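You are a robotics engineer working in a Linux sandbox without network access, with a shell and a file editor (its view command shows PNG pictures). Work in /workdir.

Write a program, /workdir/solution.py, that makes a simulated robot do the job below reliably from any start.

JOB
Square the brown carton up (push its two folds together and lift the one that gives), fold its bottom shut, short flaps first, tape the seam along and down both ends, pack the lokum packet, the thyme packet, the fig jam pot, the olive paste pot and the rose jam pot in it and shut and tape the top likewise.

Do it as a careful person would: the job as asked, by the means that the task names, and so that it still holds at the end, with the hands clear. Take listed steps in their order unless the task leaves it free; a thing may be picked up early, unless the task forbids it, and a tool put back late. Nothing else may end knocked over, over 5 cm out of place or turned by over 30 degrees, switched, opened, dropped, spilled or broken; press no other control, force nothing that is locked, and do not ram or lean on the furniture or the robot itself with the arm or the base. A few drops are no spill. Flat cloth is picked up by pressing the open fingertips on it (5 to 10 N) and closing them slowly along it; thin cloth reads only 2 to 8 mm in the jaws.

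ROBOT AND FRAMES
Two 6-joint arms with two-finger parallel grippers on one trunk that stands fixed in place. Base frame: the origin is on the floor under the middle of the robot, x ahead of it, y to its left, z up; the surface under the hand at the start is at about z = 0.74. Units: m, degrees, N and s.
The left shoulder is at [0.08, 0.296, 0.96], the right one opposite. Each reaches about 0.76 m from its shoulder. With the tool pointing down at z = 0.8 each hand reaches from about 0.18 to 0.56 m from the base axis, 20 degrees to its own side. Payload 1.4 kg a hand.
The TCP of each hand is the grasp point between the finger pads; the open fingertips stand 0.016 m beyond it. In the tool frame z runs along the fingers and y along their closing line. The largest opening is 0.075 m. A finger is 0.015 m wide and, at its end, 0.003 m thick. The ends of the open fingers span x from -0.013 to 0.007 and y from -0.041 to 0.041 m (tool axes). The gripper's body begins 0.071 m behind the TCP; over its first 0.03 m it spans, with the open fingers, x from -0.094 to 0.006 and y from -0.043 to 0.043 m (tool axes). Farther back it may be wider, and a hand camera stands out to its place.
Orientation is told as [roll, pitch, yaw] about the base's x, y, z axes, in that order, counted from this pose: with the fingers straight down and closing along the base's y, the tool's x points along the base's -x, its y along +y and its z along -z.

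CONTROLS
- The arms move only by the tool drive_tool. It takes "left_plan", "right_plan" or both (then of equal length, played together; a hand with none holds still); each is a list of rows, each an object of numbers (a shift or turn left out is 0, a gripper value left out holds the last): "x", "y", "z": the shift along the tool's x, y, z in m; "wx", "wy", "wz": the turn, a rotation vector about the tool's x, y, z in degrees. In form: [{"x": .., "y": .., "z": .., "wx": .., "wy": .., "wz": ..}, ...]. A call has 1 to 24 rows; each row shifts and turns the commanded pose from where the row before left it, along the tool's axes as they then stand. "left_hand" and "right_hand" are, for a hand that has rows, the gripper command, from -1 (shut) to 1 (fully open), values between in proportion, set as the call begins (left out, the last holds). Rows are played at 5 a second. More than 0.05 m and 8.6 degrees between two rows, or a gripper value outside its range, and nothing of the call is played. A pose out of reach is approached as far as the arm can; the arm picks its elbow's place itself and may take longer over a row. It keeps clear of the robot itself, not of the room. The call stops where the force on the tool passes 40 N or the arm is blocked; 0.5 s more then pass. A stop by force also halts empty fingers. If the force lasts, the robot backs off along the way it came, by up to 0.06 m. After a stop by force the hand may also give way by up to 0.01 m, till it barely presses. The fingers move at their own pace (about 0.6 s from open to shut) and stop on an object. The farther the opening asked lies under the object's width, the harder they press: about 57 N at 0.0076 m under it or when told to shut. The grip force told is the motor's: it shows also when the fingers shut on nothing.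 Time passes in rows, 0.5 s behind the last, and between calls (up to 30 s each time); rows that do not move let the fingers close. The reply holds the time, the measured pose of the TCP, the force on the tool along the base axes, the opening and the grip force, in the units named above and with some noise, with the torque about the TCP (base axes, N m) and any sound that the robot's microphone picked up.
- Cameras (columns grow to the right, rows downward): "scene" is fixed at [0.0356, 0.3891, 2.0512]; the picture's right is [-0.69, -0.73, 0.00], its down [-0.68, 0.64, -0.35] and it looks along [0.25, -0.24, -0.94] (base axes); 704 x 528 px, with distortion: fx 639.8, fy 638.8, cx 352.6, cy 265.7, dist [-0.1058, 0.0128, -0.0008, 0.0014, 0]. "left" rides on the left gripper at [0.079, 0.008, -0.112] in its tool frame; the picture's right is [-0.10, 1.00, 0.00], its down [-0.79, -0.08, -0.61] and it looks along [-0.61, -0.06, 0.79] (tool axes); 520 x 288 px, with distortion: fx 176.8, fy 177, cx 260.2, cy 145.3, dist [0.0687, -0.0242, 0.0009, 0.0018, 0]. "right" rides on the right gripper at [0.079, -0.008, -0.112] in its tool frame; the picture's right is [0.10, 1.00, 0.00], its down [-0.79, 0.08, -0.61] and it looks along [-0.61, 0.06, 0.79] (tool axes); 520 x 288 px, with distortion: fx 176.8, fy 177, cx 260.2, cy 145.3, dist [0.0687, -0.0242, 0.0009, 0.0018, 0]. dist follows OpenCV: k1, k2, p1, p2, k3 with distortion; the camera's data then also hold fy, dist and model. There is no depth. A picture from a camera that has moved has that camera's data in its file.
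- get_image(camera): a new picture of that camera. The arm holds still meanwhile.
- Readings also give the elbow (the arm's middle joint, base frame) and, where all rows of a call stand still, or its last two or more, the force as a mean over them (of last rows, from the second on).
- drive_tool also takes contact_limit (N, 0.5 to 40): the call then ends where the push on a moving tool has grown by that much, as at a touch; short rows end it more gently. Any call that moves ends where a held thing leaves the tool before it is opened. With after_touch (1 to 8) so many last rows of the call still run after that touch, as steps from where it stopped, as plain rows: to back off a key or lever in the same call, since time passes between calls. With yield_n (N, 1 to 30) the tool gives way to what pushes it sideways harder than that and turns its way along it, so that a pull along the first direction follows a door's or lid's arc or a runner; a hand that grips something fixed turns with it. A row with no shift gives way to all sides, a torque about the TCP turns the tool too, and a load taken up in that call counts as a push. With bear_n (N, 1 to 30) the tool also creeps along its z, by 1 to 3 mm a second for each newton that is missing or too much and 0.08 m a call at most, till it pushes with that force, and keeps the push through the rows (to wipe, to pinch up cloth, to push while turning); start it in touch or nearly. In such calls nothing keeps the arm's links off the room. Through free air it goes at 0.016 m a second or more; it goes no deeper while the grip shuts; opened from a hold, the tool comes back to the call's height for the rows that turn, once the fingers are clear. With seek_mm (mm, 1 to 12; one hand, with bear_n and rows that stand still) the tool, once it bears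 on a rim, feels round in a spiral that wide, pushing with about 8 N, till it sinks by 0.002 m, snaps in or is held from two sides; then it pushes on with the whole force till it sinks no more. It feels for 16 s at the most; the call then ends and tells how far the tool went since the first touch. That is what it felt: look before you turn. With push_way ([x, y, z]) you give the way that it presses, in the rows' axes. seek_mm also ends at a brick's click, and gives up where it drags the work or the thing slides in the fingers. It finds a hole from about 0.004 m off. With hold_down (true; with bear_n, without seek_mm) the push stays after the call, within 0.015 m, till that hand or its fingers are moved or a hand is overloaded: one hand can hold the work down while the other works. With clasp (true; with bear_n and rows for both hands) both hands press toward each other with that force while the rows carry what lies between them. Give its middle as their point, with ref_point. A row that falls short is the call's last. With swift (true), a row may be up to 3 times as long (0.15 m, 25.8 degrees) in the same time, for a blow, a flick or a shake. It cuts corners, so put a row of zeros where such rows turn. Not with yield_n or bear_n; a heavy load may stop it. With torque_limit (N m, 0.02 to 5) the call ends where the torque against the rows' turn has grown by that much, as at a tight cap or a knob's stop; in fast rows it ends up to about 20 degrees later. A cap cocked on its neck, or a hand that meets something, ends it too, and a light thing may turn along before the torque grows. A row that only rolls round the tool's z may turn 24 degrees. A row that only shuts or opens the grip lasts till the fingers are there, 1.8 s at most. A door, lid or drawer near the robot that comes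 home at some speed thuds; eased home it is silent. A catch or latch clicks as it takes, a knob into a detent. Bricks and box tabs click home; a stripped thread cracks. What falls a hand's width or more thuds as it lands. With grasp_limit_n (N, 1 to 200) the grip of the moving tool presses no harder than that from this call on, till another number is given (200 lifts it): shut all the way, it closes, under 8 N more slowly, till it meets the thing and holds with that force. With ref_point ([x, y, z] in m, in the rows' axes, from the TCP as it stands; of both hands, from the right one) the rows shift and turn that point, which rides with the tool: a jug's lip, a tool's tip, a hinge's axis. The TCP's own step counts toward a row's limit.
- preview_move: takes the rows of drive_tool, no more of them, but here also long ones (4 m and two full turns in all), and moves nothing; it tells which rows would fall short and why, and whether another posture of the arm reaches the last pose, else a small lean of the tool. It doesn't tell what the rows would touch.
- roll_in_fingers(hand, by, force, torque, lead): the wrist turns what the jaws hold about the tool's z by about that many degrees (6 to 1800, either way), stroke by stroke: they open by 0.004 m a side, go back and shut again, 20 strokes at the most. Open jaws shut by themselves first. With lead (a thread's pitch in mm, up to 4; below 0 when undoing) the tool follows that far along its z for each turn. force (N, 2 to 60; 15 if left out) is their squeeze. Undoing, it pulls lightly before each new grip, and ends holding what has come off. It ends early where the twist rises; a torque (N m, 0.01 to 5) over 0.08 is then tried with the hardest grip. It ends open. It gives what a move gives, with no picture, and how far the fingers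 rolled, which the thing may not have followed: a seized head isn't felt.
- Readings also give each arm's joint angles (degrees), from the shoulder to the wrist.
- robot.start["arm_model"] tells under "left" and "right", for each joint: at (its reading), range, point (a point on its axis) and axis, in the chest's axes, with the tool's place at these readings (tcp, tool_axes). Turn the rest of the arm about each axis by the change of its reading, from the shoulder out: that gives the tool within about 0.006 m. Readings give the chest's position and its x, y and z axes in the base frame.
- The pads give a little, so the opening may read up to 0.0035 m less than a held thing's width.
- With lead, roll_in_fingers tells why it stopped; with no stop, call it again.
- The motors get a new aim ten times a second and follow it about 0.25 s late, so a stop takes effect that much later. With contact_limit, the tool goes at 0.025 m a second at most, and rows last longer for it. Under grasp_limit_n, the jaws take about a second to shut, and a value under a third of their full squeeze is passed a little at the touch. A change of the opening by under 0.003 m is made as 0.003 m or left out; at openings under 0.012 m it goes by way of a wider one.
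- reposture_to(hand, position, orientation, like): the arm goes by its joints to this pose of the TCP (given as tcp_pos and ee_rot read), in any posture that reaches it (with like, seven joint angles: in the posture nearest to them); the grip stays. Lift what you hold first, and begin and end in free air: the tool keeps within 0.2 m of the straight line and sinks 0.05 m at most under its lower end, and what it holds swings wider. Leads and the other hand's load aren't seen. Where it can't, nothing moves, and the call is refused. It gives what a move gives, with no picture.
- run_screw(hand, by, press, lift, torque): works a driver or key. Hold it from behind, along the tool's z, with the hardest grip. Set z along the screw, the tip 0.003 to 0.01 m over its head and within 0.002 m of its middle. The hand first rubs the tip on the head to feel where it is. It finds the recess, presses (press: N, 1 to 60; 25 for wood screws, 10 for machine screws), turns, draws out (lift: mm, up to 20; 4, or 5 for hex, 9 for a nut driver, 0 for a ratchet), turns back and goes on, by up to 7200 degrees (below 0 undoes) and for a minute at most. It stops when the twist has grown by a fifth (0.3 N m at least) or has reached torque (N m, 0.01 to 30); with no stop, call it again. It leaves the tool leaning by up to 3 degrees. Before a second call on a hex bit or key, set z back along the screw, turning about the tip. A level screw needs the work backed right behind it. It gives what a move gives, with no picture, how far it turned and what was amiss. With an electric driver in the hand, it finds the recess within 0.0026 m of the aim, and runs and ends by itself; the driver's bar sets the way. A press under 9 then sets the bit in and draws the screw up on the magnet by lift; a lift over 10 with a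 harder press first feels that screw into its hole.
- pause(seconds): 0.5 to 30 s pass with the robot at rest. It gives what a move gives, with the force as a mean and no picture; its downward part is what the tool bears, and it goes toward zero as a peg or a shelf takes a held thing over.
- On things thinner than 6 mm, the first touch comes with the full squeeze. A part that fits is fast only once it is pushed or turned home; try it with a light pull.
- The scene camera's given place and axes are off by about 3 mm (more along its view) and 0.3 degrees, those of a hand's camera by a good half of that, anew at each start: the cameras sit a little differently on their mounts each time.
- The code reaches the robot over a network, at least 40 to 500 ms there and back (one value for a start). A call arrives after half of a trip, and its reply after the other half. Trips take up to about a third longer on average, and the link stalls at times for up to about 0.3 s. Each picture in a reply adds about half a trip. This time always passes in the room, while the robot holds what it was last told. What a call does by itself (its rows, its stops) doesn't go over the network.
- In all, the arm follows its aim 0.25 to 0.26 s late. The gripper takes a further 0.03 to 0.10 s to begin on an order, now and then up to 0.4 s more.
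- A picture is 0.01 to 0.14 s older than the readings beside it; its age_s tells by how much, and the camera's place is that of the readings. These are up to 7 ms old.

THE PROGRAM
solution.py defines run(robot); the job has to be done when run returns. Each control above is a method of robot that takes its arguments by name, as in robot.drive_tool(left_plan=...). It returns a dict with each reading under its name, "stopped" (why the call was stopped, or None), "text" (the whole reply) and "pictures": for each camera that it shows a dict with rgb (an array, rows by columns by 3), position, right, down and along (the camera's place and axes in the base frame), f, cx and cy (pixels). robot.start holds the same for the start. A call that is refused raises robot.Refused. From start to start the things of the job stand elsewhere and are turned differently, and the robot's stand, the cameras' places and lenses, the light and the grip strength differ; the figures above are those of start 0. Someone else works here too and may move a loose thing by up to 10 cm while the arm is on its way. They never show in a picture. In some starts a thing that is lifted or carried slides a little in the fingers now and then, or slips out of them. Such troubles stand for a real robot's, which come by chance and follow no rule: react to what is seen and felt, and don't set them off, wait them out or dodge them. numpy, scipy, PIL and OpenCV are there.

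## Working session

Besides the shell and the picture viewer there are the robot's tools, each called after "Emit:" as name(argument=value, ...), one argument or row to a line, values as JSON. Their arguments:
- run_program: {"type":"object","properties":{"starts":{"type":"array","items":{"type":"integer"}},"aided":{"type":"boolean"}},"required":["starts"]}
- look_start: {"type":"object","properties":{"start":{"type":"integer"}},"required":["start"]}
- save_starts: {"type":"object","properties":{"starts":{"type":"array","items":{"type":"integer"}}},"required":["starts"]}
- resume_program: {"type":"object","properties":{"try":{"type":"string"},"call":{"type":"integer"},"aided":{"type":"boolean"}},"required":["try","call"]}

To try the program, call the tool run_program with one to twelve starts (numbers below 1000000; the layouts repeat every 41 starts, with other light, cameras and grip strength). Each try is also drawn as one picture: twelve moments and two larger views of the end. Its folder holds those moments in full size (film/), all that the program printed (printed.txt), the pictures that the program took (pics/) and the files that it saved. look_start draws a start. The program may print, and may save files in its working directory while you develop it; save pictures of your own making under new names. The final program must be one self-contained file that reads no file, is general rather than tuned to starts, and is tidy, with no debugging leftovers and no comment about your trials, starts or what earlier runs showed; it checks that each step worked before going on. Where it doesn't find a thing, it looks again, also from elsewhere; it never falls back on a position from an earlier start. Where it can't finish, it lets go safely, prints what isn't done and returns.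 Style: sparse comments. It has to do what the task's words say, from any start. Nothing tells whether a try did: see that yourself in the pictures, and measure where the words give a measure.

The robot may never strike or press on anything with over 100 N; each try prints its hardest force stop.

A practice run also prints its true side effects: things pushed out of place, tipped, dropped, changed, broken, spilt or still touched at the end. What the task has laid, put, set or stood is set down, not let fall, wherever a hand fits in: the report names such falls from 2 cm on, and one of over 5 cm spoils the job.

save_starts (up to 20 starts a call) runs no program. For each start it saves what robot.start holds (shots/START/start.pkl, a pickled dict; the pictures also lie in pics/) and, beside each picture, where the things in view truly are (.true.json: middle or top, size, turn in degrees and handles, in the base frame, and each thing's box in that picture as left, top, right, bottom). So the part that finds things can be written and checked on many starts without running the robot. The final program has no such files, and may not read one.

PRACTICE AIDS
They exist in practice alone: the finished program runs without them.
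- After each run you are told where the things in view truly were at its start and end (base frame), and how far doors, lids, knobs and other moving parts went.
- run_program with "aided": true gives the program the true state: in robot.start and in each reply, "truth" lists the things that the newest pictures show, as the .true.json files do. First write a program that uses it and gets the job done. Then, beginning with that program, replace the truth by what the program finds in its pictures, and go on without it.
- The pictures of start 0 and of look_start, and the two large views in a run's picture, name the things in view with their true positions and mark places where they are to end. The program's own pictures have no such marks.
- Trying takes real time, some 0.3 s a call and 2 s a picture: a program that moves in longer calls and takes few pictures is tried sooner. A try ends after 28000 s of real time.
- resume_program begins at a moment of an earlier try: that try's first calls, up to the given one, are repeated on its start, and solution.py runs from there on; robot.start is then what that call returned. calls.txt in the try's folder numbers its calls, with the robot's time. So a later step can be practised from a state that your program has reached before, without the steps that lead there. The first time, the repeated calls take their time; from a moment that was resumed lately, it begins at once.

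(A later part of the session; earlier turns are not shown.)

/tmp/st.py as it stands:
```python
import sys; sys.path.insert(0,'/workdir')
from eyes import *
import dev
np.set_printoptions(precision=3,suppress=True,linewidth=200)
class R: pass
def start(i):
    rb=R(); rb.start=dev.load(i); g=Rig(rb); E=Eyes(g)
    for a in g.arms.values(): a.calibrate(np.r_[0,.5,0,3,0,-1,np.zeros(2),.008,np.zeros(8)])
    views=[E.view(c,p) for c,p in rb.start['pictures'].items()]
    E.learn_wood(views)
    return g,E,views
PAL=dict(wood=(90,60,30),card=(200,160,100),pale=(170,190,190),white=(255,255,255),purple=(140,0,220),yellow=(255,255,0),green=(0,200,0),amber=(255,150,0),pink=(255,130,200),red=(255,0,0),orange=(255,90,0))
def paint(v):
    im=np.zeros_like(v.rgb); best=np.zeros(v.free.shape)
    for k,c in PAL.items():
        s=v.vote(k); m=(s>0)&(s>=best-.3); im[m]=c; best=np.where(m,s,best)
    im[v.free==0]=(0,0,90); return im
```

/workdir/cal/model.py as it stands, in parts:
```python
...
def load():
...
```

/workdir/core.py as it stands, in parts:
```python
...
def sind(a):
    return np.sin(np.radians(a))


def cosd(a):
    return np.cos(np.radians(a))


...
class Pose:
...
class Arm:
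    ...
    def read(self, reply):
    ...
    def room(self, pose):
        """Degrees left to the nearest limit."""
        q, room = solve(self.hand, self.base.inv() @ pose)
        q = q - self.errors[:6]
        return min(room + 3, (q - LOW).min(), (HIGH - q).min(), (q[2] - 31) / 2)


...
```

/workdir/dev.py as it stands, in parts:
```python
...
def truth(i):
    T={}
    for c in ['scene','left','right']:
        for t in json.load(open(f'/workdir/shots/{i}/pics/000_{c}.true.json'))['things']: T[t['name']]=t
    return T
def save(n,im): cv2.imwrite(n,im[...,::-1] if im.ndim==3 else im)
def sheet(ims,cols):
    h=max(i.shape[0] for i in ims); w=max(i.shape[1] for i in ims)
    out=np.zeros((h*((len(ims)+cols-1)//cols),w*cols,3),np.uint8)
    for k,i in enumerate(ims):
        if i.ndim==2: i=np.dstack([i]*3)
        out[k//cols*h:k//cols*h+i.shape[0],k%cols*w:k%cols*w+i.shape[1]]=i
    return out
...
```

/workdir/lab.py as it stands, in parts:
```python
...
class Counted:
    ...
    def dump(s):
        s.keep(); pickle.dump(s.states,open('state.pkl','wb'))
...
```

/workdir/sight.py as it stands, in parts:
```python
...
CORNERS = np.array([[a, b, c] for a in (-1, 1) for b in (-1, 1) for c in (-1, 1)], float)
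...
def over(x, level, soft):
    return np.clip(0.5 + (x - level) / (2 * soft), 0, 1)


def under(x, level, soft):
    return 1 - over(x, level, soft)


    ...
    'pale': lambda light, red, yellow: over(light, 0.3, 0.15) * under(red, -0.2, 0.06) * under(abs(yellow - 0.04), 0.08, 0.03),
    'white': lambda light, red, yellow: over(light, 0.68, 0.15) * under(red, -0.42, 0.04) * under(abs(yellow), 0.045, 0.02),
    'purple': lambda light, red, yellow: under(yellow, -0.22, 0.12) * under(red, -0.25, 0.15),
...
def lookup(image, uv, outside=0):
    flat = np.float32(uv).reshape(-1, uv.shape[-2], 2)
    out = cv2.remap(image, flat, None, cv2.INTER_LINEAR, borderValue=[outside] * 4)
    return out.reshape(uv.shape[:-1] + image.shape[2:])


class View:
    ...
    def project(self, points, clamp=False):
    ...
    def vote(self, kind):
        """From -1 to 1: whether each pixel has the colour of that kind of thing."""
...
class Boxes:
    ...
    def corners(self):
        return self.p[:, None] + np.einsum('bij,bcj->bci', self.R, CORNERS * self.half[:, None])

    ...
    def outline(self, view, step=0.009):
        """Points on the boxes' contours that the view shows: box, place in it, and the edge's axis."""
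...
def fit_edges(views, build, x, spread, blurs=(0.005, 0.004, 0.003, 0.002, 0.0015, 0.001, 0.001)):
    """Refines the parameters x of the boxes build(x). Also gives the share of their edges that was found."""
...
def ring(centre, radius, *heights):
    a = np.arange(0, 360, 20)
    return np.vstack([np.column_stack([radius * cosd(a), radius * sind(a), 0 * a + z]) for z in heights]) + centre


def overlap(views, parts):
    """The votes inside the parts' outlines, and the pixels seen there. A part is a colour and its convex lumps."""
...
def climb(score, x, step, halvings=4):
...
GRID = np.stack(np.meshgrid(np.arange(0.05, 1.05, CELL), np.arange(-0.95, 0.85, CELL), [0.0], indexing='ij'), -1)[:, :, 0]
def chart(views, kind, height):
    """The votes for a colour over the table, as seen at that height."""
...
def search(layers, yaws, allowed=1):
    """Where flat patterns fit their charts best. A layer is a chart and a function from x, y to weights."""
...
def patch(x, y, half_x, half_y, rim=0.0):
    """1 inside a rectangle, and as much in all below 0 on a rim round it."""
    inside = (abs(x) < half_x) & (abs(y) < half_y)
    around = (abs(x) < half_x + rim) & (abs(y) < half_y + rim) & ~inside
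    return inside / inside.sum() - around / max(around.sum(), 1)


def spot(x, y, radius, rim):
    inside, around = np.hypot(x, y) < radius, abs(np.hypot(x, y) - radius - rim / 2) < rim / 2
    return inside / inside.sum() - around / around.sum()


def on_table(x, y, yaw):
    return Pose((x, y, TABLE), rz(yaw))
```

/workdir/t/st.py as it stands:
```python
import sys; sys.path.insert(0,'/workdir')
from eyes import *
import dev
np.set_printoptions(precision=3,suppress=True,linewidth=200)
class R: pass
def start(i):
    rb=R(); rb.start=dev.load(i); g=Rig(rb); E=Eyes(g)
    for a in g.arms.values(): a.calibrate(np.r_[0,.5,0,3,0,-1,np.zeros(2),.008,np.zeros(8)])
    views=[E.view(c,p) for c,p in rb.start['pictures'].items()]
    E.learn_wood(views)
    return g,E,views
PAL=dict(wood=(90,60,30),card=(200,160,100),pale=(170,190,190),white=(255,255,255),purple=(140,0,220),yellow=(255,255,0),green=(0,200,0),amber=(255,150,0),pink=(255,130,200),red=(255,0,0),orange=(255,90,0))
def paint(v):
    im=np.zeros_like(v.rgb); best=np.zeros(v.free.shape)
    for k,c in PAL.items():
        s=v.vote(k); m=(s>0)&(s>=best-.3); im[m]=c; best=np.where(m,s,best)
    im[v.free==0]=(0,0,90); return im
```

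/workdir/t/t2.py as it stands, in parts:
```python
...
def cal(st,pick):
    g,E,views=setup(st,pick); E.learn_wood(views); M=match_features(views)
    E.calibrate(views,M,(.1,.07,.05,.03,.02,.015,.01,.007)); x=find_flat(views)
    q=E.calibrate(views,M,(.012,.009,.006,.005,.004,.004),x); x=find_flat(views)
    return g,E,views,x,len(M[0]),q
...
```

View /workdir/v/a.png

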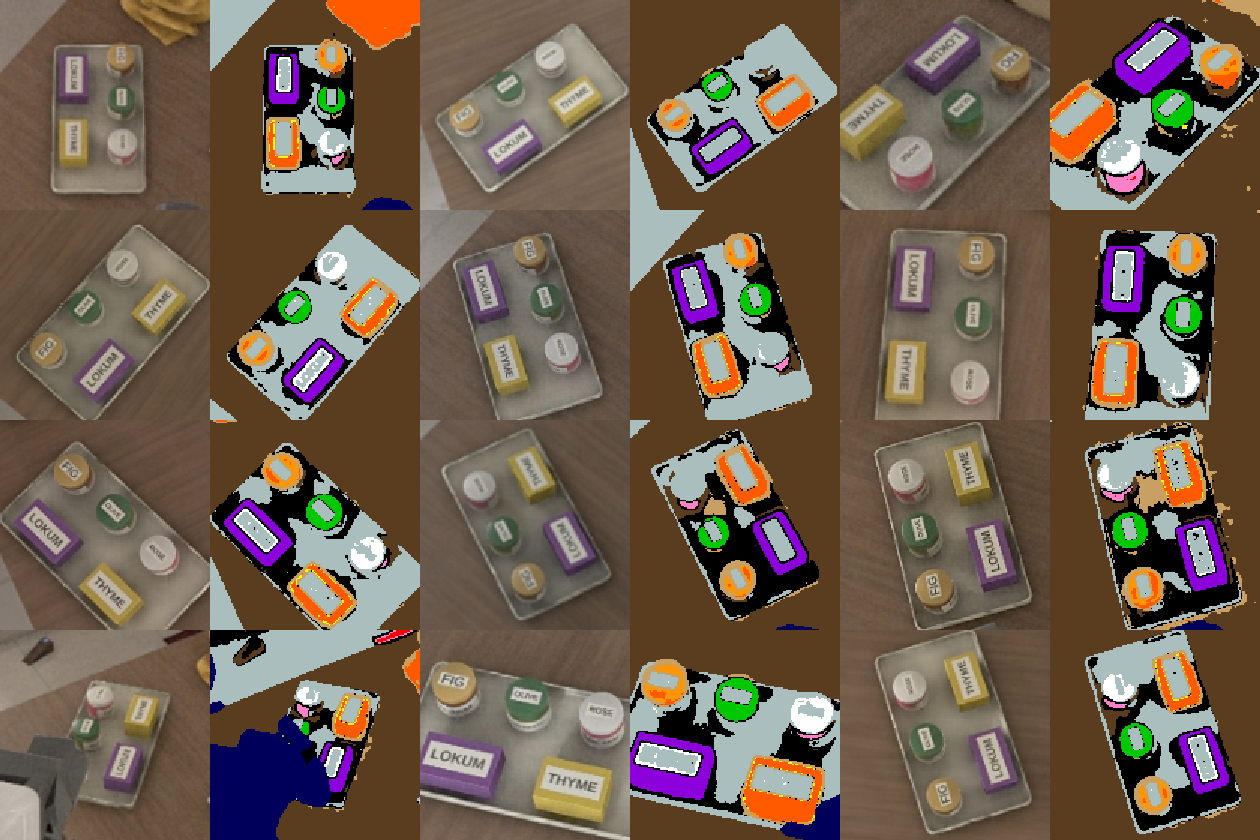

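```bash
cd /workdir; cat > t/a.py <<'E'
from t2 import *
g,E,views,x,n,q=cal(34,lambda k,h:k%3==0)
pickle.dump((views,),open('/tmp/v34.pkl','wb'))
def frame(x):
    F=on_table(*x[:3]); w,s,a=x[3:6]
    return [(F@Pose(V(k*s*cosd(a)/2,0,s*sind(a)/2),ry(k*a)),V(s/2,w/2,.001)) for k in (-1,1)]
p=V(.76,-.14,-8,.42,.3,65)
sc=lambda p:overlap(views,[('pale',[Boxes(frame(p)).corners().reshape(-1,3)])])[0]
p,b=climb(sc,p,(.01,.01,2,.01,.01,2),3); print(p*V(1000,1000,1,1000,1000,1))
p,b=fit_edges(views,frame,p,V(.01,.01,2,.01,.01,2)); print(p*V(1000,1000,1,1000,1000,1),b)
ims=[]
for v in views[:1]+views[3::4][:5]:
    im=(255*(v.rgb/255.)**.7).astype(np.uint8).copy()
    for uv in Boxes(frame(p)).outline(v,.004)[2]: cv2.circle(im,np.int32(uv),0,(255,0,0),-1)
    ims.append(im[:288,:520] if v.camera!='scene' else cv2.resize(im,(384,288)))
dev.save('v/a.png',dev.sheet(ims,2))
E
rm -f v/a.png; python t/a.py
```

```text
[ 750.   -120.    -10.75  442.5   320.     66.5 ]
[ 749.14 -121.3   -13.71  432.13  317.56   65.21] 0.43445135746435115
```

View /workdir/v/a.png

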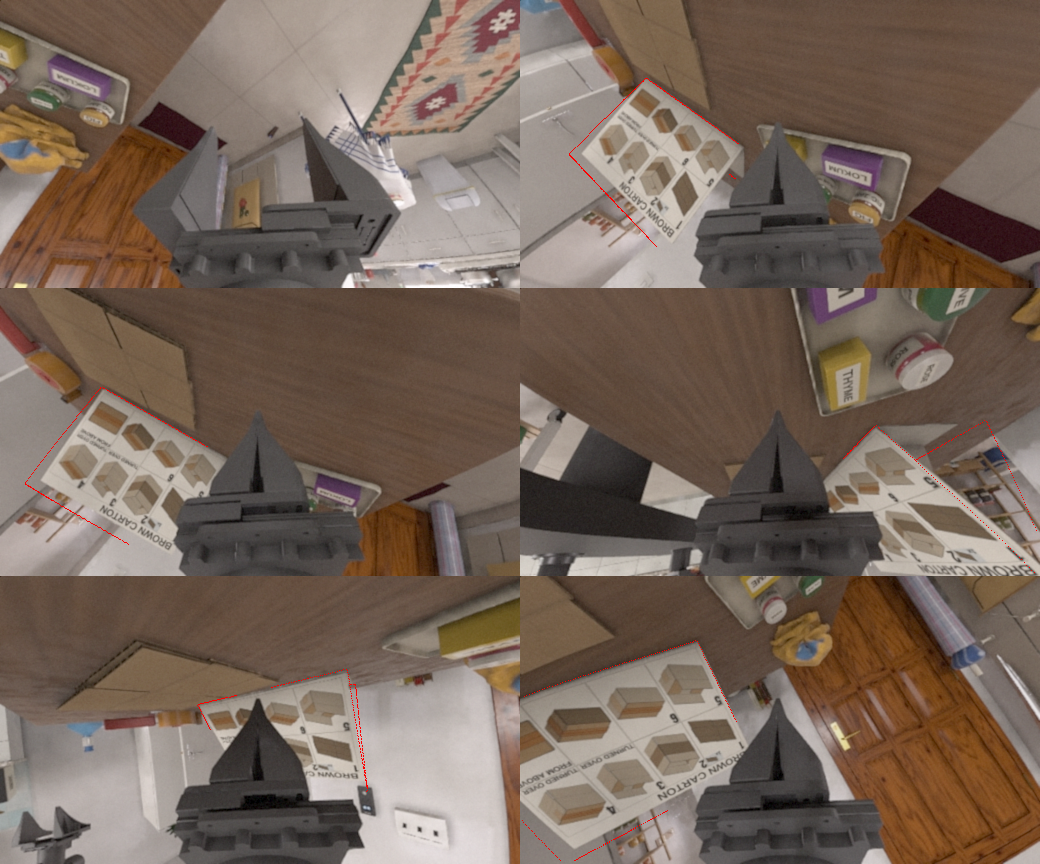

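```bash
cd /workdir; cat > t/a.py <<'E'
from t2 import *
views,=pickle.load(open('/tmp/v34.pkl','rb'))
def frame(x):
    F=on_table(*x[:3]); w,s,a=x[3:6]
    return [(F@Pose(V(s*cosd(a)/2,0,s*sind(a)/2),ry(-a)),V(s/2,w/2,.001))]
for s in (.28,.29,.3):
  p=V(.62,-.09,-13.7,.43,s,65)
  p,b=fit_edges(views,frame,p,V(.01,.01,2,.01,.01,2),(.01,.007,.005,.003,.002,.001,.001)); print(p*V(1000,1000,1,1000,1000,1),b)
v=views[0] if views[0].camera=='scene' else [v for v in views if v.camera=='scene'][0]
for v in views[:3]+views[6::6]:
    pts=frame(p)[0][0]@np.array([[[a,b,0] for a in np.linspace(-.14,.14,20) for b in np.linspace(-.2,.2,20)]])
    uv=v.project(pts); ok=lookup(v.free,uv)[0]>.9
    if ok.sum()>30: print(v.camera,np.percentile(lookup(v.tone,uv)[0][ok]-v.wood[v.camera],(10,50,90),axis=0).T.ravel(),[round(float(lookup(v.vote(k),uv)[0][ok].mean()),2) for k in ('pale','white')])
E
rm -f v/a.png; python t/a.py
```

```text
[620.11 -86.21 -14.01 423.25 294.74  61.76] 0.7309030881091634
[620.05 -86.11 -13.95 423.18 303.85  61.27] 0.7716351480703407
[620.05 -86.1  -13.95 423.16 303.92  61.25] 0.7715411942477646
scene [ 0.26  0.91  1.2  -0.46 -0.43 -0.05  0.03  0.04  0.07] [0.6, -0.29]
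right [ 0.39  0.88  1.17 -0.45 -0.41 -0.05  0.03  0.04  0.06] [0.66, -0.38]
right [ 0.29  0.9   1.2  -0.45 -0.41 -0.04  0.03  0.04  0.06] [0.61, -0.4]
right [ 0.24  0.91  1.24 -0.45 -0.41 -0.    0.03  0.04  0.07] [0.53, -0.37]
right [ 0.3   0.91  1.25 -0.45 -0.41 -0.05  0.03  0.04  0.06] [0.6, -0.4]
right [ 0.29  0.91  1.24 -0.45 -0.41 -0.06  0.03  0.04  0.06] [0.65, -0.41]
```

```bash
cd /workdir; cat > t/a.py <<'E'
from st import *
np.set_printoptions(precision=2)
rows={}
for i in range(40):
    g,E,views=start(i); v=views[0]; T=dev.truth(i)
    if not all(k in T and 'centre' in T[k] for k in ('rose jam pot','fig jam pot','olive paste pot','thyme packet','lokum packet')): continue
    def tone(pts):
        uv=v.project(pts[None]); ok=lookup(v.free,uv)[0]>.9
        return np.median(lookup(v.tone,uv)[0][ok]-v.wood['scene'],0) if ok.mean()>.5 else None
    top=lambda k:V(*T[k]['centre'][:2],T[k]['foot_top_z'][1]); R=rz(T['thyme packet']['yaw'])
    for k,pts in dict(rose=ring(top('rose jam pot'),.018,0),fig=ring(top('fig jam pot'),.018,0),olive=ring(top('olive paste pot'),.018,0),
        thyme=top('thyme packet')+np.array([[x,s*.0175,0] for x in np.linspace(-.03,.03,8) for s in (-1,1)])@R.T,
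        lokum=top('lokum packet')+np.array([[x,s*.018,0] for x in np.linspace(-.03,.03,8) for s in (-1,1)])@R.T,
        tray=V(*top('olive paste pot')[:2],.744)+np.array([[x,y,0] for x,y in ((.04,0),(-.04,0),(.01,-.08),(.0,-.04),(.125,0),(.125,-.06))])@R.T).items():
        t=tone(pts)
        if t is not None: rows.setdefault(k,[]).append(t)
for k,r in rows.items(): print(k,len(r),np.percentile(r,(0,10,50,90,100),axis=0).T)
E
python t/a.py
```

```text
rose 29 [[ 0.48  0.76  0.88  0.98  1.01]
 [-0.47 -0.46 -0.44 -0.39 -0.21]
 [ 0.01  0.01  0.02  0.03  0.04]]
thyme 30 [[ 0.08  0.34  0.48  0.54  0.6 ]
 [-0.33  0.03  0.41  0.6   0.63]
 [ 0.05  0.13  0.31  0.39  0.41]]
fig 31 [[-0.1   0.29  0.4   0.54  0.6 ]
 [-0.26 -0.13  0.13  0.27  0.41]
 [ 0.03  0.08  0.12  0.16  0.18]]
lokum 32 [[ 0.05  0.08  0.19  0.45  0.72]
 [-0.64 -0.62 -0.57 -0.4  -0.16]
 [-0.67 -0.51 -0.42 -0.07  0.03]]
olive 29 [[-0.13 -0.09  0.04  0.3   0.76]
 [-0.55 -0.51 -0.44 -0.39 -0.22]
 [ 0.06  0.08  0.2   0.33  0.36]]
tray 27 [[ 0.21  0.29  0.45  0.56  0.63]
 [-0.45 -0.36 -0.33 -0.3  -0.11]
 [ 0.03  0.04  0.05  0.07  0.09]]
```

```bash
cd /workdir; python - <<'E'
import re
s=open('sight.py').read()
a=s.index("    'white': lambda"); b=s.index("\n",a)
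s=s[:a]+"    'white': lambda light, red, yellow: over(light, 0.66, 0.12) * under(red, -0.35, 0.05) * under(abs(yellow - 0.015), 0.04, 0.02),"+s[b:]
open('sight.py','w').write(s)
E
cat > room.py <<'E'
from eyes import *

# ---------------------------------------------------------------- the things on the table

TRAY = V(0.135, 0.075, 0.008)
# Colour, half sizes, and whether it is round.
GOODS = {
    'lokum packet': ('purple', V(0.04, 0.023, 0.015), False),
    'thyme packet': ('yellow', V(0.035, 0.022, 0.017), False),
    'fig jam pot': ('amber', V(0.023, 0.023, 0.0215), True),
    'olive paste pot': ('green', V(0.023, 0.023, 0.0215), True),
    'rose jam pot': ('white', V(0.023, 0.023, 0.0215), True),
}


def find_table(views):
    """The table's front, right and left edge."""
    votes = chart(views, 'wood', 0)
    xs, ys = GRID[:, 0, 0], GRID[0, :, 1]
    front = xs[np.cumsum(votes[:, abs(ys + 0.25) < 0.4].mean(1) + 0.1)[:110].argmin()]
    across = np.cumsum(votes[abs(xs - front - 0.1) < 0.08].mean(0) + 0.2)
    return front, ys[across[ys < -0.3].argmin()], ys[across.argmax()]


def leaflet_face(x):
    return [(on_table(*x) @ Pose(R=ry(-61)) @ Pose((0.152, 0, 0)), V(0.152, 0.212, 0.001))]


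def find_leaflet(views, front):
    def foot(u, v):
        return patch(u - 0.012, v, 0.012, 0.21) - 0.5 * patch(u + 0.012, v, 0.012, 0.21) - 0.5 * patch(u - 0.004, abs(v) - 0.23, 0.008, 0.016)

    x, score = search([(chart(views, 'pale', 0), foot)], range(-36, 37, 4), abs(GRID[..., 0] - front - 0.42) < 0.2)
    x = climb(lambda x: overlap(views, [('pale', Boxes(leaflet_face(x)).corners())])[0], x, (0.004, 0.008, 2), 1)[0]
    return fit_edges(views, leaflet_face, x, V(0.01, 0.02, 3))[0] if score > 0.3 else None


def gun_parts(pose):
    return [('red', [pose @ (CORNERS * V(0.064, 0.011, 0.015) + V(-0.086, -0.023, 0))]),
            ('orange', [pose @ ring(V(0.037, 0.003, 0), 0.053, -0.024, 0.024)]),
            ('red', [pose @ ring(V(0.037, 0.003, 0), 0.036, 0.025)])]


def lying_gun(x):
    return on_table(*x) + 0.029 * Z


def find_gun(views):
    red, orange = chart(views, 'red', 0.045), chart(views, 'orange', 0.045)
    x, score = search([(red, lambda u, v: patch(u + 0.086, v + 0.023, 0.06, 0.011, 0.012)),
                       (orange, lambda u, v: spot(u - 0.037, v - 0.003, 0.053, 0.016))], range(0, 360, 6))
    if score < 0.25:
        return None
    return climb(lambda x: overlap(views, gun_parts(lying_gun(x)))[0], x, (0.004, 0.004, 2))[0]


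def good_part(name, pose):
    colour, half, is_round = GOODS[name]
    return [(colour, [pose @ (ring(V(0, 0, 0), half[0], half[2] - 0.01, half[2]) if is_round else CORNERS * half)])]


def standing_good(name, x, foot=0.004):
    return on_table(*x) + (foot + GOODS[name][1][2]) * Z


def find_good(views, name, allowed):
    colour, half, is_round = GOODS[name]
    votes = chart(views, colour, 0.002 + 2 * half[2])
    if is_round:
        x, score = search([(votes, lambda u, v: spot(u, v, half[0], 0.012))], [0], allowed)
    else:
        x, score = search([(ndi.grey_closing(votes, 7), lambda u, v: patch(u, v, *half[:2], 0.016))], range(0, 180, 10), allowed)
    if score < 0.2:
        return None
    return climb(lambda x: overlap(views, good_part(name, standing_good(name, x)))[0], x, (0.003, 0.003, 4 * (not is_round)), 3)[0]


def near(point, radius):
    return np.linalg.norm(GRID[..., :2] - point[:2], axis=-1) < radius


def find_tray(views, allowed):
    x, score = search([(-chart(views, 'wood', 0.01), lambda u, v: patch(u, v, *TRAY[:2], 0.02))], range(0, 180, 4), allowed)
    return x if score > 0.4 else None
E
cat > t/a.py <<'E'
from st import *
from room import *
import pickle,time
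out={}
for i in range(40):
    t0=time.time(); g,E,views=start(i); T=dev.truth(i); S=views[:1]
    tb=find_table(S); lf=find_leaflet(S,tb[0]); gun=find_gun(S)
    on=(GRID[...,0]>tb[0])&(GRID[...,1]<tb[2])&(GRID[...,1]>tb[1])
    lk=find_good(S,'lokum packet',on); tr=None if lk is None else find_tray(S,near(lk,.12))
    f=lambda x:'-' if x is None else '(%d %d %d)'%tuple(x*V(1000,1000,1))
    err=[]
    if tr is not None:
        ok=near(tr,.125); 
        for n in GOODS:
            x=find_good(S,n,ok); t=T.get(n,{})
            if x is not None: ok=ok&~near(x,.045)
            err.append('-' if x is None else '?' if 'centre' not in t else '%d'%(1000*np.linalg.norm(x[:2]-t['centre'][:2])))
    c=T.get('brown carton'); tg=T.get('red tape gun')
    print(i,np.int32(V(*tb)*100),'L',f(lf),'G',f(gun),f(gun-V(*tg['centre'][:2],tg['yaw'])) if tg and gun is not None and 'centre' in tg else '','T',f(tr),*err,'C',f(V(*(V(*c['centre'])+rz(c['yaw'])@V(.07,0,0))[:2],c['yaw'])) if c else '')
    out[i]=dict(table=tb,leaflet=lf,gun=gun,tray=tr)
print(time.time()-t0)
pickle.dump(out,open('layouts.pkl','wb'))
E
python t/a.py
```

```text
0 [ 17 -70  49] L (580 -64 -4) G (417 -460 18)  T - C (382 -146 -114)
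1 [ 15 -86  56] L (745 -248 -14) G (794 305 257)  T (438 162 164) 1 3 2 106 - C 
2 [ 26 -95  35] L (674 -225 -3) G (559 -597 10)  T (618 166 36) 10 7 6 6 8 C (471 -274 -71)
3 [ 31 -95  35] L (721 -257 -3) G (554 -592 12)  T (598 174 164) 7 6 6 7 9 C (521 -268 -119)
4 [ 16 -95  84] L (546 -66 0) G (236 -455 174)  T - C (368 -119 -106)
5 [ 26 -95  84] L (661 -76 0) G (556 -437 3)  T (590 322 48) 6 18 64 74 6 C 
6 [ 17 -95  49] L (562 -139 0) G (434 -551 348)  T - C 
7 [ 27 -95  84] L (660 -29 -4) G (557 -450 17)  T (502 338 12) 4 3 4 4 7 C (449 -85 -129)
8 [ 42 -95  84] L (617 -96 8) G (698 341 251)  T - C (306 -192 -87)
9 [ 18 -75  55] L (602 -171 4) G (447 -517 24)  T (462 230 28) 7 7 4 5 8 C (400 -197 -78)
10 [ 26 -95  39] L (697 -234 4) G (562 -532 -6)  T (614 186 36) 1 1 3 2 4 C (477 -219 -90)
11 [ 16 -95  84] L (646 -25 -5) G (941 518 -20)  T (382 266 136) 10 11 69 75 - C (360 -131 -103)
12 [ 31 -95  84] L (692 -259 1) G (606 -578 11)  T - C (481 -273 -113)
13 [ 22 -89  30] L (626 -307 5) G (508 -651 17)  T (494 126 104) 9 5 10 8 7 C (419 -317 -116)
14 [ 31 -95  84] L (763 -273 2) G (938 226 239)  T (538 6 92) 8 8 7 7 8 C (535 -362 -82)
15 [ 26 -95  34] L (722 -257 0) G (572 -595 17)  T (582 166 60) 3 0 3 0 5 C (490 -265 -102)
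16 [ 21 -88  84] L (664 -275 -4) G (462 -603 4)  T (470 118 88) 7 7 6 5 5 C 
17 [ 48 -74  45] L (686 -164 1) G (500 -483 0)  T (614 294 0) 1 3 4 3 1 C 
18 [ 16 -95  84] L (564 -242 7) G (444 -560 360)  T - C (356 -203 -94)
19 [ 27 -95  29] L (699 -298 2) G (529 -661 16)  T (478 134 56) 4 4 5 4 7 C (503 -345 -79)
20 [  5 -95  84] L (517 654 11) G (614 225 77)  T - C (470 -188 -119)
21 [ 16 -95  84] L (550 -256 -2) G (447 -592 17)  T - C 
22 [ 26 -95  50] L (646 -101 12) G (538 -406 5)  T (610 326 168) 10 10 9 8 12 C (509 -143 -78)
23 [ 31 -83  84] L (759 -201 -18) G (560 -594 19)  T (530 102 100) 5 3 6 4 4 C (483 -285 -105)
24 [ 26 -95  35] L (677 -214 -10) G (559 -573 10)  T (594 226 20) 11 12 11 11 9 C (470 -248 -113)
25 [ 21 -80  39] L (670 -258 17) G (484 -546 0)  T (530 222 4) 1 13 1 1 5 C (431 -251 -88)
26 [ 21 -75  54] L (659 -183 4) G (481 -498 -4)  T (550 218 60) 9 8 10 123 92 C (416 -190 -60)
27 [ 27 -75  84] L (686 -82 6) G (947 403 244)  T (514 290 172) 5 5 3 3 4 C (438 -201 -103)
28 [ 31 -95  40] L (750 -113 -5) G (553 -507 7)  T (574 186 68) 6 5 5 6 9 C (528 -259 -117)
29 [ 21 -81  38] L (635 -191 0) G (478 -506 6)  T - C (452 -240 -95)
30 [ 20 -95  41] L (589 -234 -3) G (507 -546 4)  T - C (427 -301 -107)
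31 [ 27 -95  44] L (668 -112 -7) G (518 -523 46)  T (582 242 24) 4 4 3 2 4 C (510 -168 -96)
32 [ 27 -95  84] L (682 -294 12) G (532 -650 28)  T (646 98 60) 19 - 14 23 - C (473 -362 -124)
33 [ 21 -95  30] L (595 -285 -6) G (279 -688 183)  T (534 158 160) 5 6 2 5 8 C (452 -340 -97)
34 [ 21 -69  65] L (627 -82 -13) G (516 -431 7)  T (602 346 104) 7 6 10 9 9 C (431 -116 -100)
35 [ 26 -95  84] L (695 -212 -6) G (550 -552 113)  T (502 142 124) 2 3 1 2 7 C (444 -291 -108)
36 [ 26 -95  39] L (679 -138 2) G (532 -509 8)  T (602 278 0) 1 5 1 1 3 C (532 -205 -95)
37 [ 21 -69  84] L (619 -76 -7) G (462 -425 10)  T (522 378 168) 4 5 1 1 4 C (384 -92 -110)
38 [ 44 -95  84] L (629 -138 4) G (363 -501 5)  T - C (349 -209 -79)
39 [ 21 -95  39] L (669 -181 20) G (498 -529 0)  T (486 262 8) 4 3 4 4 4 C (434 -247 -61)
1.1375021934509277
```

```bash
cd /workdir; ls runs/029*; cat runs/029*/solution.py; for r in 030 032 033 034; do echo "--- $r"; sed -n '/^def run/,$p' runs/$r*/solution.py; done
```

```text
calls.txt
film
film.png
pics
printed.txt
solution.py
state.pkl
import sys
sys.path.insert(0,'/workdir')
from job import *
def run(robot):
    g=lab(robot,resume=('014',25)); dry=getattr(robot,'dry',0) is True
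    if dry: g.mem['carton']=Carton(Pose((.43,-.06,.81),rz(-100)),78)
    c=state(g,'a'); show(g); P=c.plates()['front'][0]
    F=Pose(V(*P.p[:2],TABLE)-.1*P.R[:,0],rz(heading(P.R[:,0]))); u,v=F.R[:,0],F.R[:,1]
    print(F.inv()@low(g.right),F.inv()@g.left.tip)
    R=g.right.aim.pose.R
    def A(th,f,r=.122):
        n=-u*sind(th)+Z*cosd(th)
        return Aim(chisel(F@V(.2+r*cosd(th),-.105,.0035+r*sind(th))-.005*n,R),f*n)
    print([apart(g,g.left.aim,A(t,0),0,.075) for t in (80,95,110,125)],rooms(g,'right',[A(t,0) for t in (80,95,110,125)]))
    for th in (95,110,120):
        g.move(right=A(th,2.5),speed=.06,wait=1); show(g); c=state(g,f'b{th}')
    g.move(right=[A(t,1) for t in (100,80)]+[A(t,0) for t in (60,40)],speed=.06,wait=1); c=state(g,'c')
    done()
--- 030
def run(robot):
    g=lab(robot,resume=('029',34)); dry=getattr(robot,'dry',0) is True
    if dry: g.mem['carton'].angle=55; g.mem['carton'].pose=Pose((.446,-.089,.801),rz(-101.5))
    v=g.mem['carton'].pose.R[:,1]
    g.move(left=g.left.aim.pose,right=g.right.aim.pose+V(0,-.03,0))
    g.move(left=[g.left.aim.pose+(-.02*v+.01*Z),g.left.aim.pose+V(-.05,.2,.15)],right=[g.right.aim.pose+V(0,-.02,.02),g.right.aim.pose+V(-.03,-.03,.08)])
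    c=state(g,'a')
    c=stand(g,c,Pose((.44,-.12,TABLE)))
    if not dry and (g.right.width<.001 or abs(c.pose.R[2,1])<.95): return done()
    w=slide(g,'right',c,'back','bottom'); c=state(g,'h'); print(w)
    if not dry and w<.001: return done()
    g.move(right=Aim(g.right.aim.pose+V(.03,0,0),(0,0,-1.5)),speed=.05); c=state(g,'i')
    P=c.plates()['back'][0]; W=ground(c); B=Pose(V(*P.p[:2],TABLE)+W.R@V(-.0018,.1,0),W.R)
    A=lambda th,a,f,**k:door_aim(B,th,a,f,d=np.interp(a,(25,45,60,90),(.025,.032,.045,.065)),**k)
    print([apart(g,A(90,a,0),g.right.aim) for a in range(0,136,15)],rooms(g,'left',[A(90,a,0) for a in range(0,136,15)]),rooms(g,'left',[A(c.angle,0,0,out=.03)]))
    travel(g,'left',A(c.angle,0,0,out=.025),0); g.settle('left')
    g.move(left=[A(c.angle,0,0),A(75,12,4)],speed=.05,wait=1); show(g); c=state(g,'o',['scene','left'])
    for a in (30,60,90):
        g.move(left=[A(85,b,5) for b in range(a-15,a+1,15)],speed=.05,wait=1); show(g,'',['left']); c=state(g,f'c{a}',['scene','left'])
        if not dry and (abs(c.angle-85)>18 or c.flaps['left','bottom']<a-35): return done()
    for a in (90,110,135):
        g.move(left=[A(90,b,4) for b in (min(a,90),a)],speed=.05,wait=3); show(g,'',['left']); c=state(g,f'd{a}',['scene','left'])
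        g.move(left=[A(90,b,0) for b in range(a-15,19,-15)],speed=.08,wait=2); c=state(g,f'e{a}',['scene','left'])
        if a<135: g.move(left=[A(90,b,3) for b in range(45,91,15)],speed=.06)
    done()
--- 032
def run(robot):
    g=lab(robot,resume=('030',52)); dry=getattr(robot,'dry',0) is True; c=g.mem['carton']
    w=take_flap(g,'left',c,'front','bottom'); print(w)
    if not dry and w<.001: return done()
    g.move(left=Aim(flap_grip(c,'left','front','bottom',splay=22),(0,0,-2)),right=Aim(g.right.aim.pose@Pose(R=rx(0)),(0,0,-2)),wait=1); state(g,'a',['scene','left'])
    g.move(left=Aim(flap_grip(c,'left','front','bottom',splay=8),(0,0,-1.5)))
    leave(g,'right'); g.move(right=g.right.aim.pose+V(-.02,-.2,0)); c=state(g,'b')
    shift=V(.34,-.12,0)-c.plates()['front'][0].p*V(1,1,0)
    g.move(left=[g.left.aim.pose+shift,Aim(g.left.aim.pose+shift,(0,0,-2))],speed=.08)
    if dry: c.pose=c.pose+shift
    c=state(g,'c',['scene','left']); W=box(c,'front'); h='right'
    A=lambda a,f,**k:push_aim(W,h,.173,a,f,x=-np.interp(a,(30,75),(.012,.002)),lean=32,spin=8,**k)
    print([apart(g,g.left.aim,A(a,0),0,.075) for a in range(0,136,15)],rooms(g,h,[A(a,0) for a in range(0,136,15)]),rooms(g,h,[A(0,0,out=.11)]))
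    travel(g,h,A(0,0,out=.11),.075)
    g.move(right=[A(0,0,out=.07),A(0,2)],speed=.06,wait=1); show(g); c=state(g,'o',['scene',h])
    for a in (15,30,60,90):
        g.move(right=[A(b,4.5) for b in range(a-15,a+1,15)],speed=.05,wait=1); show(g,'',[h]); c=state(g,f'c{a}',['scene',h])
        if not dry and (abs(c.angle-85)>18 or c.flaps[h,'bottom']<a-35): return done()
    for a in (90,110,135):
        g.move(right=[A(b,4) for b in (min(a,90),a)],speed=.05,wait=3); show(g,'',[h]); c=state(g,f'd{a}',['scene',h])
        g.move(right=[A(b,0) for b in range(a-15,19,-15)],speed=.08,wait=2); c=state(g,f'e{a}',['scene',h])
        if a<135: g.move(right=[A(b,3) for b in range(45,91,15)],speed=.06)
    done()
--- 033
def run(robot):
    g=lab(robot,resume=('032',106)); dry=getattr(robot,'dry',0) is True; c=g.mem['carton']
    if dry: c.angle=87; c.flaps['right','bottom']=89; c.pose=Pose((.417,-.119,.861),c.pose.R)
    g.move(right=g.right.aim.pose+V(0,-.03,.05))
    w=take_flap(g,'right',c,'front','bottom',lean=40); print(w)
    if not dry and w<.001: return done()
    leave(g,'left'); c=state(g,'a')
    c=fold_short(g,'left',c,.173,'bottom')
    if dry: c.flaps['left','bottom']=89
    if c.flaps['left','bottom']<70: return done()
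    leave(g,'right'); c=state(g,'b'); W=ground(c)
    both=lambda f:{h:f(h) for h in SIDE}
    A=lambda a,f,**k:both(lambda h:long_aim(W,h,.173,a,f,**k))
    print([apart(g,*A(a,0).values()) for a in range(-15,91,15)],[rooms(g,h,[A(a,0)[h] for a in range(-15,91,15)]+[A(-10,0,out=.02)[h]]) for h in SIDE])
    for h in SIDE: g.jaws(h,0); travel(g,h,A(-10,0,out=.02)[h])
    g.move(**A(-10,0,out=.004),speed=.06)
    for a0 in (15,45,75,92):
        g.move(**both(lambda h:[A(a,np.clip((a+10)/5,0,7))[h] for a in (a0-15,a0)]),speed=.05,wait=1); show(g); c=state(g,f'l{a0}')
        if not dry and min(c.flaps['front','bottom'],c.flaps['back','bottom'])<a0-35: return done()
    g.robot.pause(seconds=5)
    g.move(**both(lambda h:[A(a,0)[h] for a in (75,50,25)]),speed=.08,wait=2); c=state(g,'r',['scene','left','right'])
    done()
--- 034
def run(robot):
    g=lab(robot,resume=('033',126)); dry=getattr(robot,'dry',0) is True; c=g.mem['carton']
    W=ground(c)
    A=lambda a,f,**k:both(lambda h:crease_aim(W,h,.173,a,f,**k))
    print([apart(g,*A(a,0).values()) for a in range(60,136,15)],[rooms(g,h,[A(a,0)[h] for a in range(60,136,15)]) for h in SIDE])
    for h in SIDE: g.jaws(h,0); travel(g,h,A(62,0,out=.01)[h])
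    for T in (30,30,60):
        g.move(**both(lambda h:[A(a,f)[h] for a,f in ((75,1),(95,2),(115,4),(135,5.5))]),speed=.06,wait=1); show(g); state(g,'h')
        for _ in range(T//30): g.robot.pause(seconds=30)
        g.move(**both(lambda h:[A(a,0)[h] for a in (115,95,70)]),speed=.08,wait=3); c=state(g,'r')
        if min(c.flaps['left','bottom'],c.flaps['right','bottom'])>87: break
    g.move(**both(lambda h:A(70,0)[h].pose+V(0,.03*SIDE[h],.05))); c=state(g,'b'); W=ground(c)
    A=lambda a,f,**k:both(lambda h:long_aim(W,h,.173,a,f,y=.006,**k))
    print([apart(g,*A(a,0).values()) for a in range(-15,91,15)],[rooms(g,h,[A(a,0)[h] for a in range(-15,91,15)]+[A(-10,0,out=.02)[h]]) for h in SIDE])
    for h in SIDE: travel(g,h,A(-10,0,out=.02)[h])
    g.move(**A(-10,0,out=.004),speed=.06)
    for a0 in (15,45,75,92):
        g.move(**both(lambda h:[A(a,np.clip((a+10)/5,0,7))[h] for a in (a0-15,a0)]),speed=.05,wait=1); show(g); c=state(g,f'l{a0}')
        if not dry and min(c.flaps['front','bottom'],c.flaps['back','bottom'])<a0-35: return done()
    g.robot.pause(seconds=5)
    g.move(**both(lambda h:[A(a,0)[h] for a in (75,50,25)]),speed=.08,wait=2); c=state(g,'r',['scene','left','right'])
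    done()
```

```bash
cd /workdir; for r in 013 035 038 039 046 047; do echo "--- $r"; sed -n '/^def run/,$p' runs/$r*/solution.py; done; echo; cat runs/029*/printed.txt | cut -c1-200 | head -30
```

```text
--- 013
def run(robot):
    g=lab(robot); T=tr(robot.start)
    R=rz(T['c']['yaw']); u,v=R[:,0],R[:,1]
    F=Pose(V(*T['c']['centre'][:2],TABLE)-.1*u,R)
    RL=axes(v*sind(32)-Z*cosd(32),x=-u); RC=axes(-u-Z,x=-v)
    L=lambda *p: chisel(F@p,RL,0.002)
    C=lambda *p: chisel(F@p,RC)
    def sh(t): print(t,'L',(F.inv()@low(g.left,.002)*1000).round(1),g.left.felt,'R',(F.inv()@low(g.right)*1000).round(1),g.right.felt)
    vr=-.105
    g.move(left=L(.115,-.145,.05),right=C(.37,vr,.05),grip=dict(left=-1,right=1),joints=True)
    g.move(left=L(.115,-.14,.012),right=C(.365,vr,.012),speed=.06)
    g.move(left=Aim(L(.115,-.138,0),-1*Z),right=Aim(C(.36,vr,0),-1*Z),speed=.03,wait=1)
    z0=(F.inv()@low(g.left,.002))[2]; print(z0)
    g.move(left=L(.115,-.138,z0+.005),speed=.03,wait=1)
    g.move(left=L(.115,-.116,z0+.005),speed=.03,wait=1); sh(5)
    g.move(left=Aim(L(.115,-.115,z0+.003),-10*Z+2*v),speed=.03,wait=1); sh(6); snap(g,'a',['left'])
    g.move(right=[Aim(C(.328,vr,0),-1*u-.5*Z)],speed=.03,wait=1); sh(7)
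    arc=lambda a,r=.125,f=2: Aim(C(.2+r*cosd(a)+.005*sind(a),vr,.0035+r*sind(a)-.005*cosd(a)),f*V(*(-sind(a)*u+cosd(a)*Z)))
    g.move(right=[arc(8),arc(17),arc(30)],speed=.03,wait=1); sh(30); snap(g,'b',['scene','left'])
    g.move(right=[arc(45)],speed=.04,wait=1); sh(45); snap(g,'c',['scene'])
    g.move(right=[arc(30,f=0),arc(15,f=0),arc(5,f=0)],speed=.05,wait=1); sh(2); snap(g,'d',['scene'])
    g.move(right=[arc(15),arc(30),arc(45),arc(60)],speed=.05,wait=1); sh(60); snap(g,'e',['scene'])
    g.move(right=[arc(45,f=0),arc(30,f=0),arc(15,f=0)],speed=.05,wait=1); sh(2); snap(g,'f',['scene'])
    g.take(g.robot.pause(seconds=10)); snap(g,'g',['scene','left','right'])
    g.mem['F']=F
    done()
--- 035
def run(robot):
    g=lab(robot,resume=('034',137)); dry=getattr(robot,'dry',0) is True; c=g.mem['carton']
    W0=ground(c); W=Pose((.41,-.10,TABLE),rz(45))
    G0=Pose((.514,-.446,.769),rz(7)); G1=Pose((.39,-.51,.769),rz(55)); N=gun_grip(25,-1); F=gun_grip(15,1,-.045)
    pick(g,G0@N); snap(g,'g0',['right']) if not dry else 0
    g.move(right=[G0@N+.03*Z],speed=.08); snap(g,'g1',['right','scene']) if not dry else 0; show(g,'',['right'])
    g.move(right=[G1@N+.03*Z,G1@N+.002*Z],speed=.1); g.jaws('right',.06); g.move(right=G1@N+.08*Z)
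    L.GUN34=(G1,L.GUN34[1])
    if not dry:
        T=snap(g,'g2',['scene','right'])
    w=take_flap(g,'left',c,'front','bottom',lean=35); P=g.left.aim
    way=[Aim(W0.toward(W,t)@W0.inv()@P.pose,(0,0,-1)) for t in (.33,.67,1)]; print('turn',w,rooms(g,'left',way))
    g.move(left=way,speed=.1); leave(g,'left')
    if dry: c.pose=W@W0.inv()@c.pose; c.flaps['left','bottom']=c.flaps['right','bottom']=92
    c=state(g,'b'); W=frame_of(c)
    A=lambda a,f,**k:both(lambda h:long_aim(W,h,.173,a,f,**k))
    print([apart(g,*A(a,0).values()) for a in range(-15,91,15)],[rooms(g,h,[A(a,0)[h] for a in range(-15,91,15)]+[A(-10,0,out=.02)[h]]) for h in SIDE])
    for h in SIDE: g.jaws(h,0); travel(g,h,A(-10,0,out=.02)[h])
    g.move(**A(-10,0,out=.004),speed=.06)
    for T in (0,30,90):
        g.move(**both(lambda h:[A(a,np.clip((a+10)/5,0,6))[h] for a in range(60 if T else 0,91,15)]),speed=.06,wait=1); c=state(g,'l')
        if not dry and min(c.flaps['front','bottom'],c.flaps['back','bottom'])<80: return done()
        for _ in range(T//30): g.robot.pause(seconds=30)
        g.move(**both(lambda h:[A(a,0)[h] for a in (75,50,35)]),speed=.08,wait=2); c=state(g,f'r{T}')
    g.move(**both(lambda h:A(35,0,out=.03)[h].pose+V(0,.05*SIDE[h],.02)))
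    done()
--- 038
def run(robot):
    g=lab(robot,resume=('035',166)); dry=getattr(robot,'dry',0) is True; c=g.mem['carton']
    W=frame_of(c); al=lambda a:-np.interp(a,(40,80),(0,.02))
    P=dict(left=Push(hinge(W,'back',.173),W.R@leaning(-110,50),along=al),right=Push(hinge(W,'front',.173),W.R@leaning(10,35),along=al))
    g.move(**both(lambda h:P[h].aim(-10)),speed=.06)
    sweep(g,P,[-4,4,12,20,30,40,52,64,76,88],lambda a:np.interp(a,(-5,20),(0,8)),16); c=state(g,'l')
    if not dry and min(c.flaps['front','bottom'],c.flaps['back','bottom'])<80: return done()
    for T in (0,30,90):
        g.move(**both(lambda h:[P[h].aim(a,8) for a in (75,90)]),speed=.06,wait=1)
        for _ in range(T//30): g.robot.pause(seconds=30)
        g.move(**both(lambda h:[P[h].aim(a) for a in (75,50,35)]),speed=.08,wait=2); c=state(g,f'r{T}')
    g.move(**both(lambda h:P[h].aim(35,0,out=.03).pose+V(0,.05*SIDE[h],.02)))
    done()
--- 039
def run(robot):
    g=lab(robot,resume=('038',192)); dry=getattr(robot,'dry',0) is True; c=g.mem['carton']; a=g.right
    W=frame_of(c); G1=Pose((.397,-.505,.769),rz(54)); F=gun_grip(15,1,-.045); L.GUN34=(G1,L.GUN34[1]); P=G1@F
    g.jaws('right',.06); travel(g,'right',P+.07*Z); g.settle('right'); g.move(right=P,speed=.08); print('w',g.jaws('right',0),rooms(g,'right',[P]))
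    a.load=(4.5,F.inv()@V(.02,-.005,0)); g.mem['held_right']=[held_gun(F)]
    g.move(right=P+.1*Z,speed=.08,wait=1); show(g,'',['right']); print(lack(a).round(1),(a.wanted-a.q).round(1))
    def gun(tag,cams):
        if dry: return
        T=snap(g,tag,cams,True); t=T.get('red_tape_gun'); print(tag,[k for k in T if 'tape' in k],t,'model',(a.pose@F.inv()).p.round(3))
    gun('g0',['scene','right'])
    show_pose=gun_at(Pose((.40,-.33,TABLE),rz(20)),0,.12,0)@F
    travel(g,'right',show_pose,gun=False); show(g,'',['right']); print(lack(a).round(1),(a.wanted-a.q).round(1))
    s,Q=look(g,'left',(.40,-.33,.89),V(-.3,1,.5),.17,floor=.96); print('look',s)
    gun('g1',['scene','right'])
    H=lambda an,f:hold_aim(W,.173,an,f,y=.05,lean=35)
    travel(g,'left',H(50,0).pose+.03*Z,.075,gun=False); g.move(left=[H(55,2),H(70,8),H(88,14)],speed=.06,wait=1); show(g,'',['left']); c=state(g,'h',['scene','left'])
    done()
--- 046
def run(robot):
    g=lab(robot,resume=('044',236)); dry=getattr(robot,'dry',0) is True; c=g.mem['carton']; a=g.right
    W=frame_of(c); F=gun_grip(15,1,-.045); top=.1765; print(list(g.mem))
    far(g,W,top,F); gun_state(g,W,F,'a',['scene','left'])
    c.flaps['front','bottom']=c.flaps['back','bottom']=90
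    travel(g,'left',tip_at(V(.36,.22,.98),leaning(-30,30)),.075,gun=False)
    travel(g,'right',Pose((.40,-.50,.86),rz(55))@F,gun=False); gun_state(g,W,F,'b',['scene'])
    travel(g,'left',W@tip_at(V(0,.15,.2),leaning(-90,45)),gun=False); gun_state(g,W,F,'c',['left'])
    travel(g,'left',tip_at(V(.36,.22,.98),leaning(-30,30)),.075,gun=False)
    done()
--- 047
def run(robot):
    g=lab(robot,resume=('046',261)); dry=getattr(robot,'dry',0) is True; c=g.mem['carton']; a=g.right
    F=gun_grip(15,1,-.045); G=Pose((.40,-.50,.769),rz(55))
    g.move(right=G@F+.012*Z,speed=.1); g.move(right=G@F,speed=.03); a.load=None; g.move(right=G@F+(-.002*Z),speed=.03); g.jaws('right',.06); g.move(right=G@F+.07*Z); del g.mem['held_right']
    FIXED34.append((G,V(.154,.065,.029)))
    c=state(g,'a'); W=frame_of(c); A=W@Pose(R=rz(-90)); M=Pose((.42,-.09,TABLE),rz(-10))
    c=roll_over(g,A,M,.122,.1035)
    u=c.pose.R[:,2]; A=Pose(V(*c.pose.p[:2],TABLE),rz(wrap(heading(u)-90,180)))
    c=roll_over(g,A,Pose((.42,-.09,TABLE),rz(-22)),.1035,0,along=.0545)
    for h in SIDE: travel(g,h,tip_at(V(.36,.3*SIDE[h],.98),leaning(0,30)),.075,gun=False)
    state(g,'z')
    done()

a #26 [451. -64. 812.] long [-0.2  -0.98 -0.  ] top [ 0.98 -0.2   0.  ] th78 B:f-0 r8 b-1 l0 T:f0? r-0 b0 l0? 
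 #26 l tip[328. -44. 742.] err[-2.3  1.3 -2.1] rot[ 0.3  1.  -0.3] F[-3.2  1.5 11.6] w0.0
 #26 r tip[ 328. -118.  893.] err[ 0.3 -1.2 -2. ] rot[-0.8 -0.5  0. ] F[-2.2 -2.8 -2.2] w0.0749
[ 0.2208 -0.1107  0.1258] [ 0.12   -0.1242  0.0014]
[39, 27, 29, 5] 45
 #27 l tip[328. -44. 742.] err[-2.3  1.3 -2.1] rot[ 0.3  1.  -0.3] F[-3.2  1.7 10.3] w0.0
 #27 r tip[334. -92. 893.] err[-5.   1.6 -0.7] rot[0.2 1.3 0.1] F[-5.4 -2.7 -2.2] w0.0749
b95 #28 [454. -49. 814.] long [-0.2  -0.98 -0.  ] top [ 0.98 -0.2   0.  ] th90 B:f-0 r8 b-1 l0 T:f0? r-0 b0 l0? 
 #29 l tip[328. -44. 742.] err[-2.3  1.3 -2.1] rot[ 0.3  1.  -0.3] F[-3.7  1.1 11.7] w0.0
 #29 r tip[341. -64. 884.] err[-4.3 -1.  -3.9] rot[-0.3  1.  -0.1] F[-5.3 -3.3  0.1] w0.0749
b110 #30 [457. -32. 812.] long [-0.2  -0.98  0.  ] top [ 0.98 -0.2  -0.  ] th104 B:f-0 r8 b-1 l0 T:f0? r-0 b0 l0? 
 #31 l tip[328. -44. 742.] err[-2.3  1.3 -2.1] rot[ 0.3  1.  -0.3] F[-4.4  0.7 11.6] w0.0
 #31 r tip[344. -48. 877.] err[-4.9 -4.4 -3. ] rot[-0.6  1.   0. ] F[-4.6 -4.   1.2] w0.0749
b120 #32 [459. -23. 809.] long [-0.2  -0.98 -0.  ] top [ 0.98 -0.2  -0.  ] th113 B:f-1 r8 b-1 l0 T:f0? r-0 b0 l0? 
c #34 [446. -89. 801.] long [-0.2  -0.98 -0.  ] top [ 0.98 -0.2  -0.  ] th55 B:f-0 r1 b-1 l0 T:f0 r-0? b0 l0? 
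```

```bash
cd /workdir
df -h . | tail -1; du -sh runs; ls runs/054_start34/pics | head -8; head -5 runs/054_start34/calls.txt | cut -c1-150; python - <<'E'
import dev,numpy as np
np.set_printoptions(precision=2,suppress=True)
for h in ('left','right'):
    P=np.array([dev.load(i)[h+'_tcp_pos'] for i in range(40)]); print(P.min(0),P.max(0))
    P=np.array([dev.load(i)[h+'_ee_rot'] for i in range(40)]); print(P.min(0),P.max(0))
P=np.array([dev.load(i)['pictures']['scene']['position'] for i in range(40)]); print(P.T)
print(set(t['foot_top_z'][0] for i in range(40) for k,t in dev.truth(i).items() if 'pot' in k and 'foot_top_z' in t))
print(set(k for i in range(40) for k,t in dev.truth(i).items() if 'carton' not in k))
E
```

```text
/dev/vda        252G  3.5G   78G   5% /
1.4G	runs
000_left.json
000_left.png
000_right.json
000_right.png
000_scene.json
000_scene.png
004_scene.json
004_scene.png
1 2.2 s drive_tool
2 6.6 s drive_tool
3 6.7 s get_image
4 6.8 s get_image
5 6.9 s get_image
[0.19 0.15 0.95] [0.38 0.6  1.02]
[-0.7 -0.8 -0.2] [1.2 1.4 0.5]
[ 0.26 -0.23  0.95] [0.38 0.01 1.02]
[-1.2 -0.8  0. ] [1.  0.9 0.6]
[[ 0.04  0.16  0.06  0.28  0.15  0.22  0.08  0.22  0.1  -0.08  0.23  0.06
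   0.07 -0.04  0.04  0.16  0.24  0.2   0.06  0.22  0.23  0.17  0.22  0.42
   0.28  0.17  0.1   0.19  0.28 -0.45 -0.06  0.25  0.24  0.01  0.11  0.18
   0.24  0.2  -0.07  0.08]
 [ 0.39  0.04 -0.28 -0.24 -0.58 -0.39 -0.6   0.67 -0.72  0.22 -0.17  0.1
  -0.75  0.15  0.42 -0.41  0.23  0.38 -1.34 -0.29 -0.75 -0.79 -0.12  0.34
   0.11 -0.16 -0.06  0.23 -0.19 -0.78 -0.68  0.15 -0.85 -0.69  0.43  0.54
  -0.05  0.41 -0.7  -0.28]
 [ 2.05  1.73  2.13  1.83  1.48  1.61  1.54  1.66  1.39  2.14  1.81  1.74
   1.37  2.15  1.63  2.11  1.82  1.79  1.87  1.82  1.41  1.44  1.8   1.81
   1.86  1.84  2.11  1.81  1.84  2.13  1.42  1.83  1.47  1.98  2.1   1.65
   1.83  1.75  1.34  2.16]]
{0.744}
{'thyme packet', 'olive paste pot', 'cream gift tray', 'rose jam pot', 'fig jam pot', 'lokum packet'}
```

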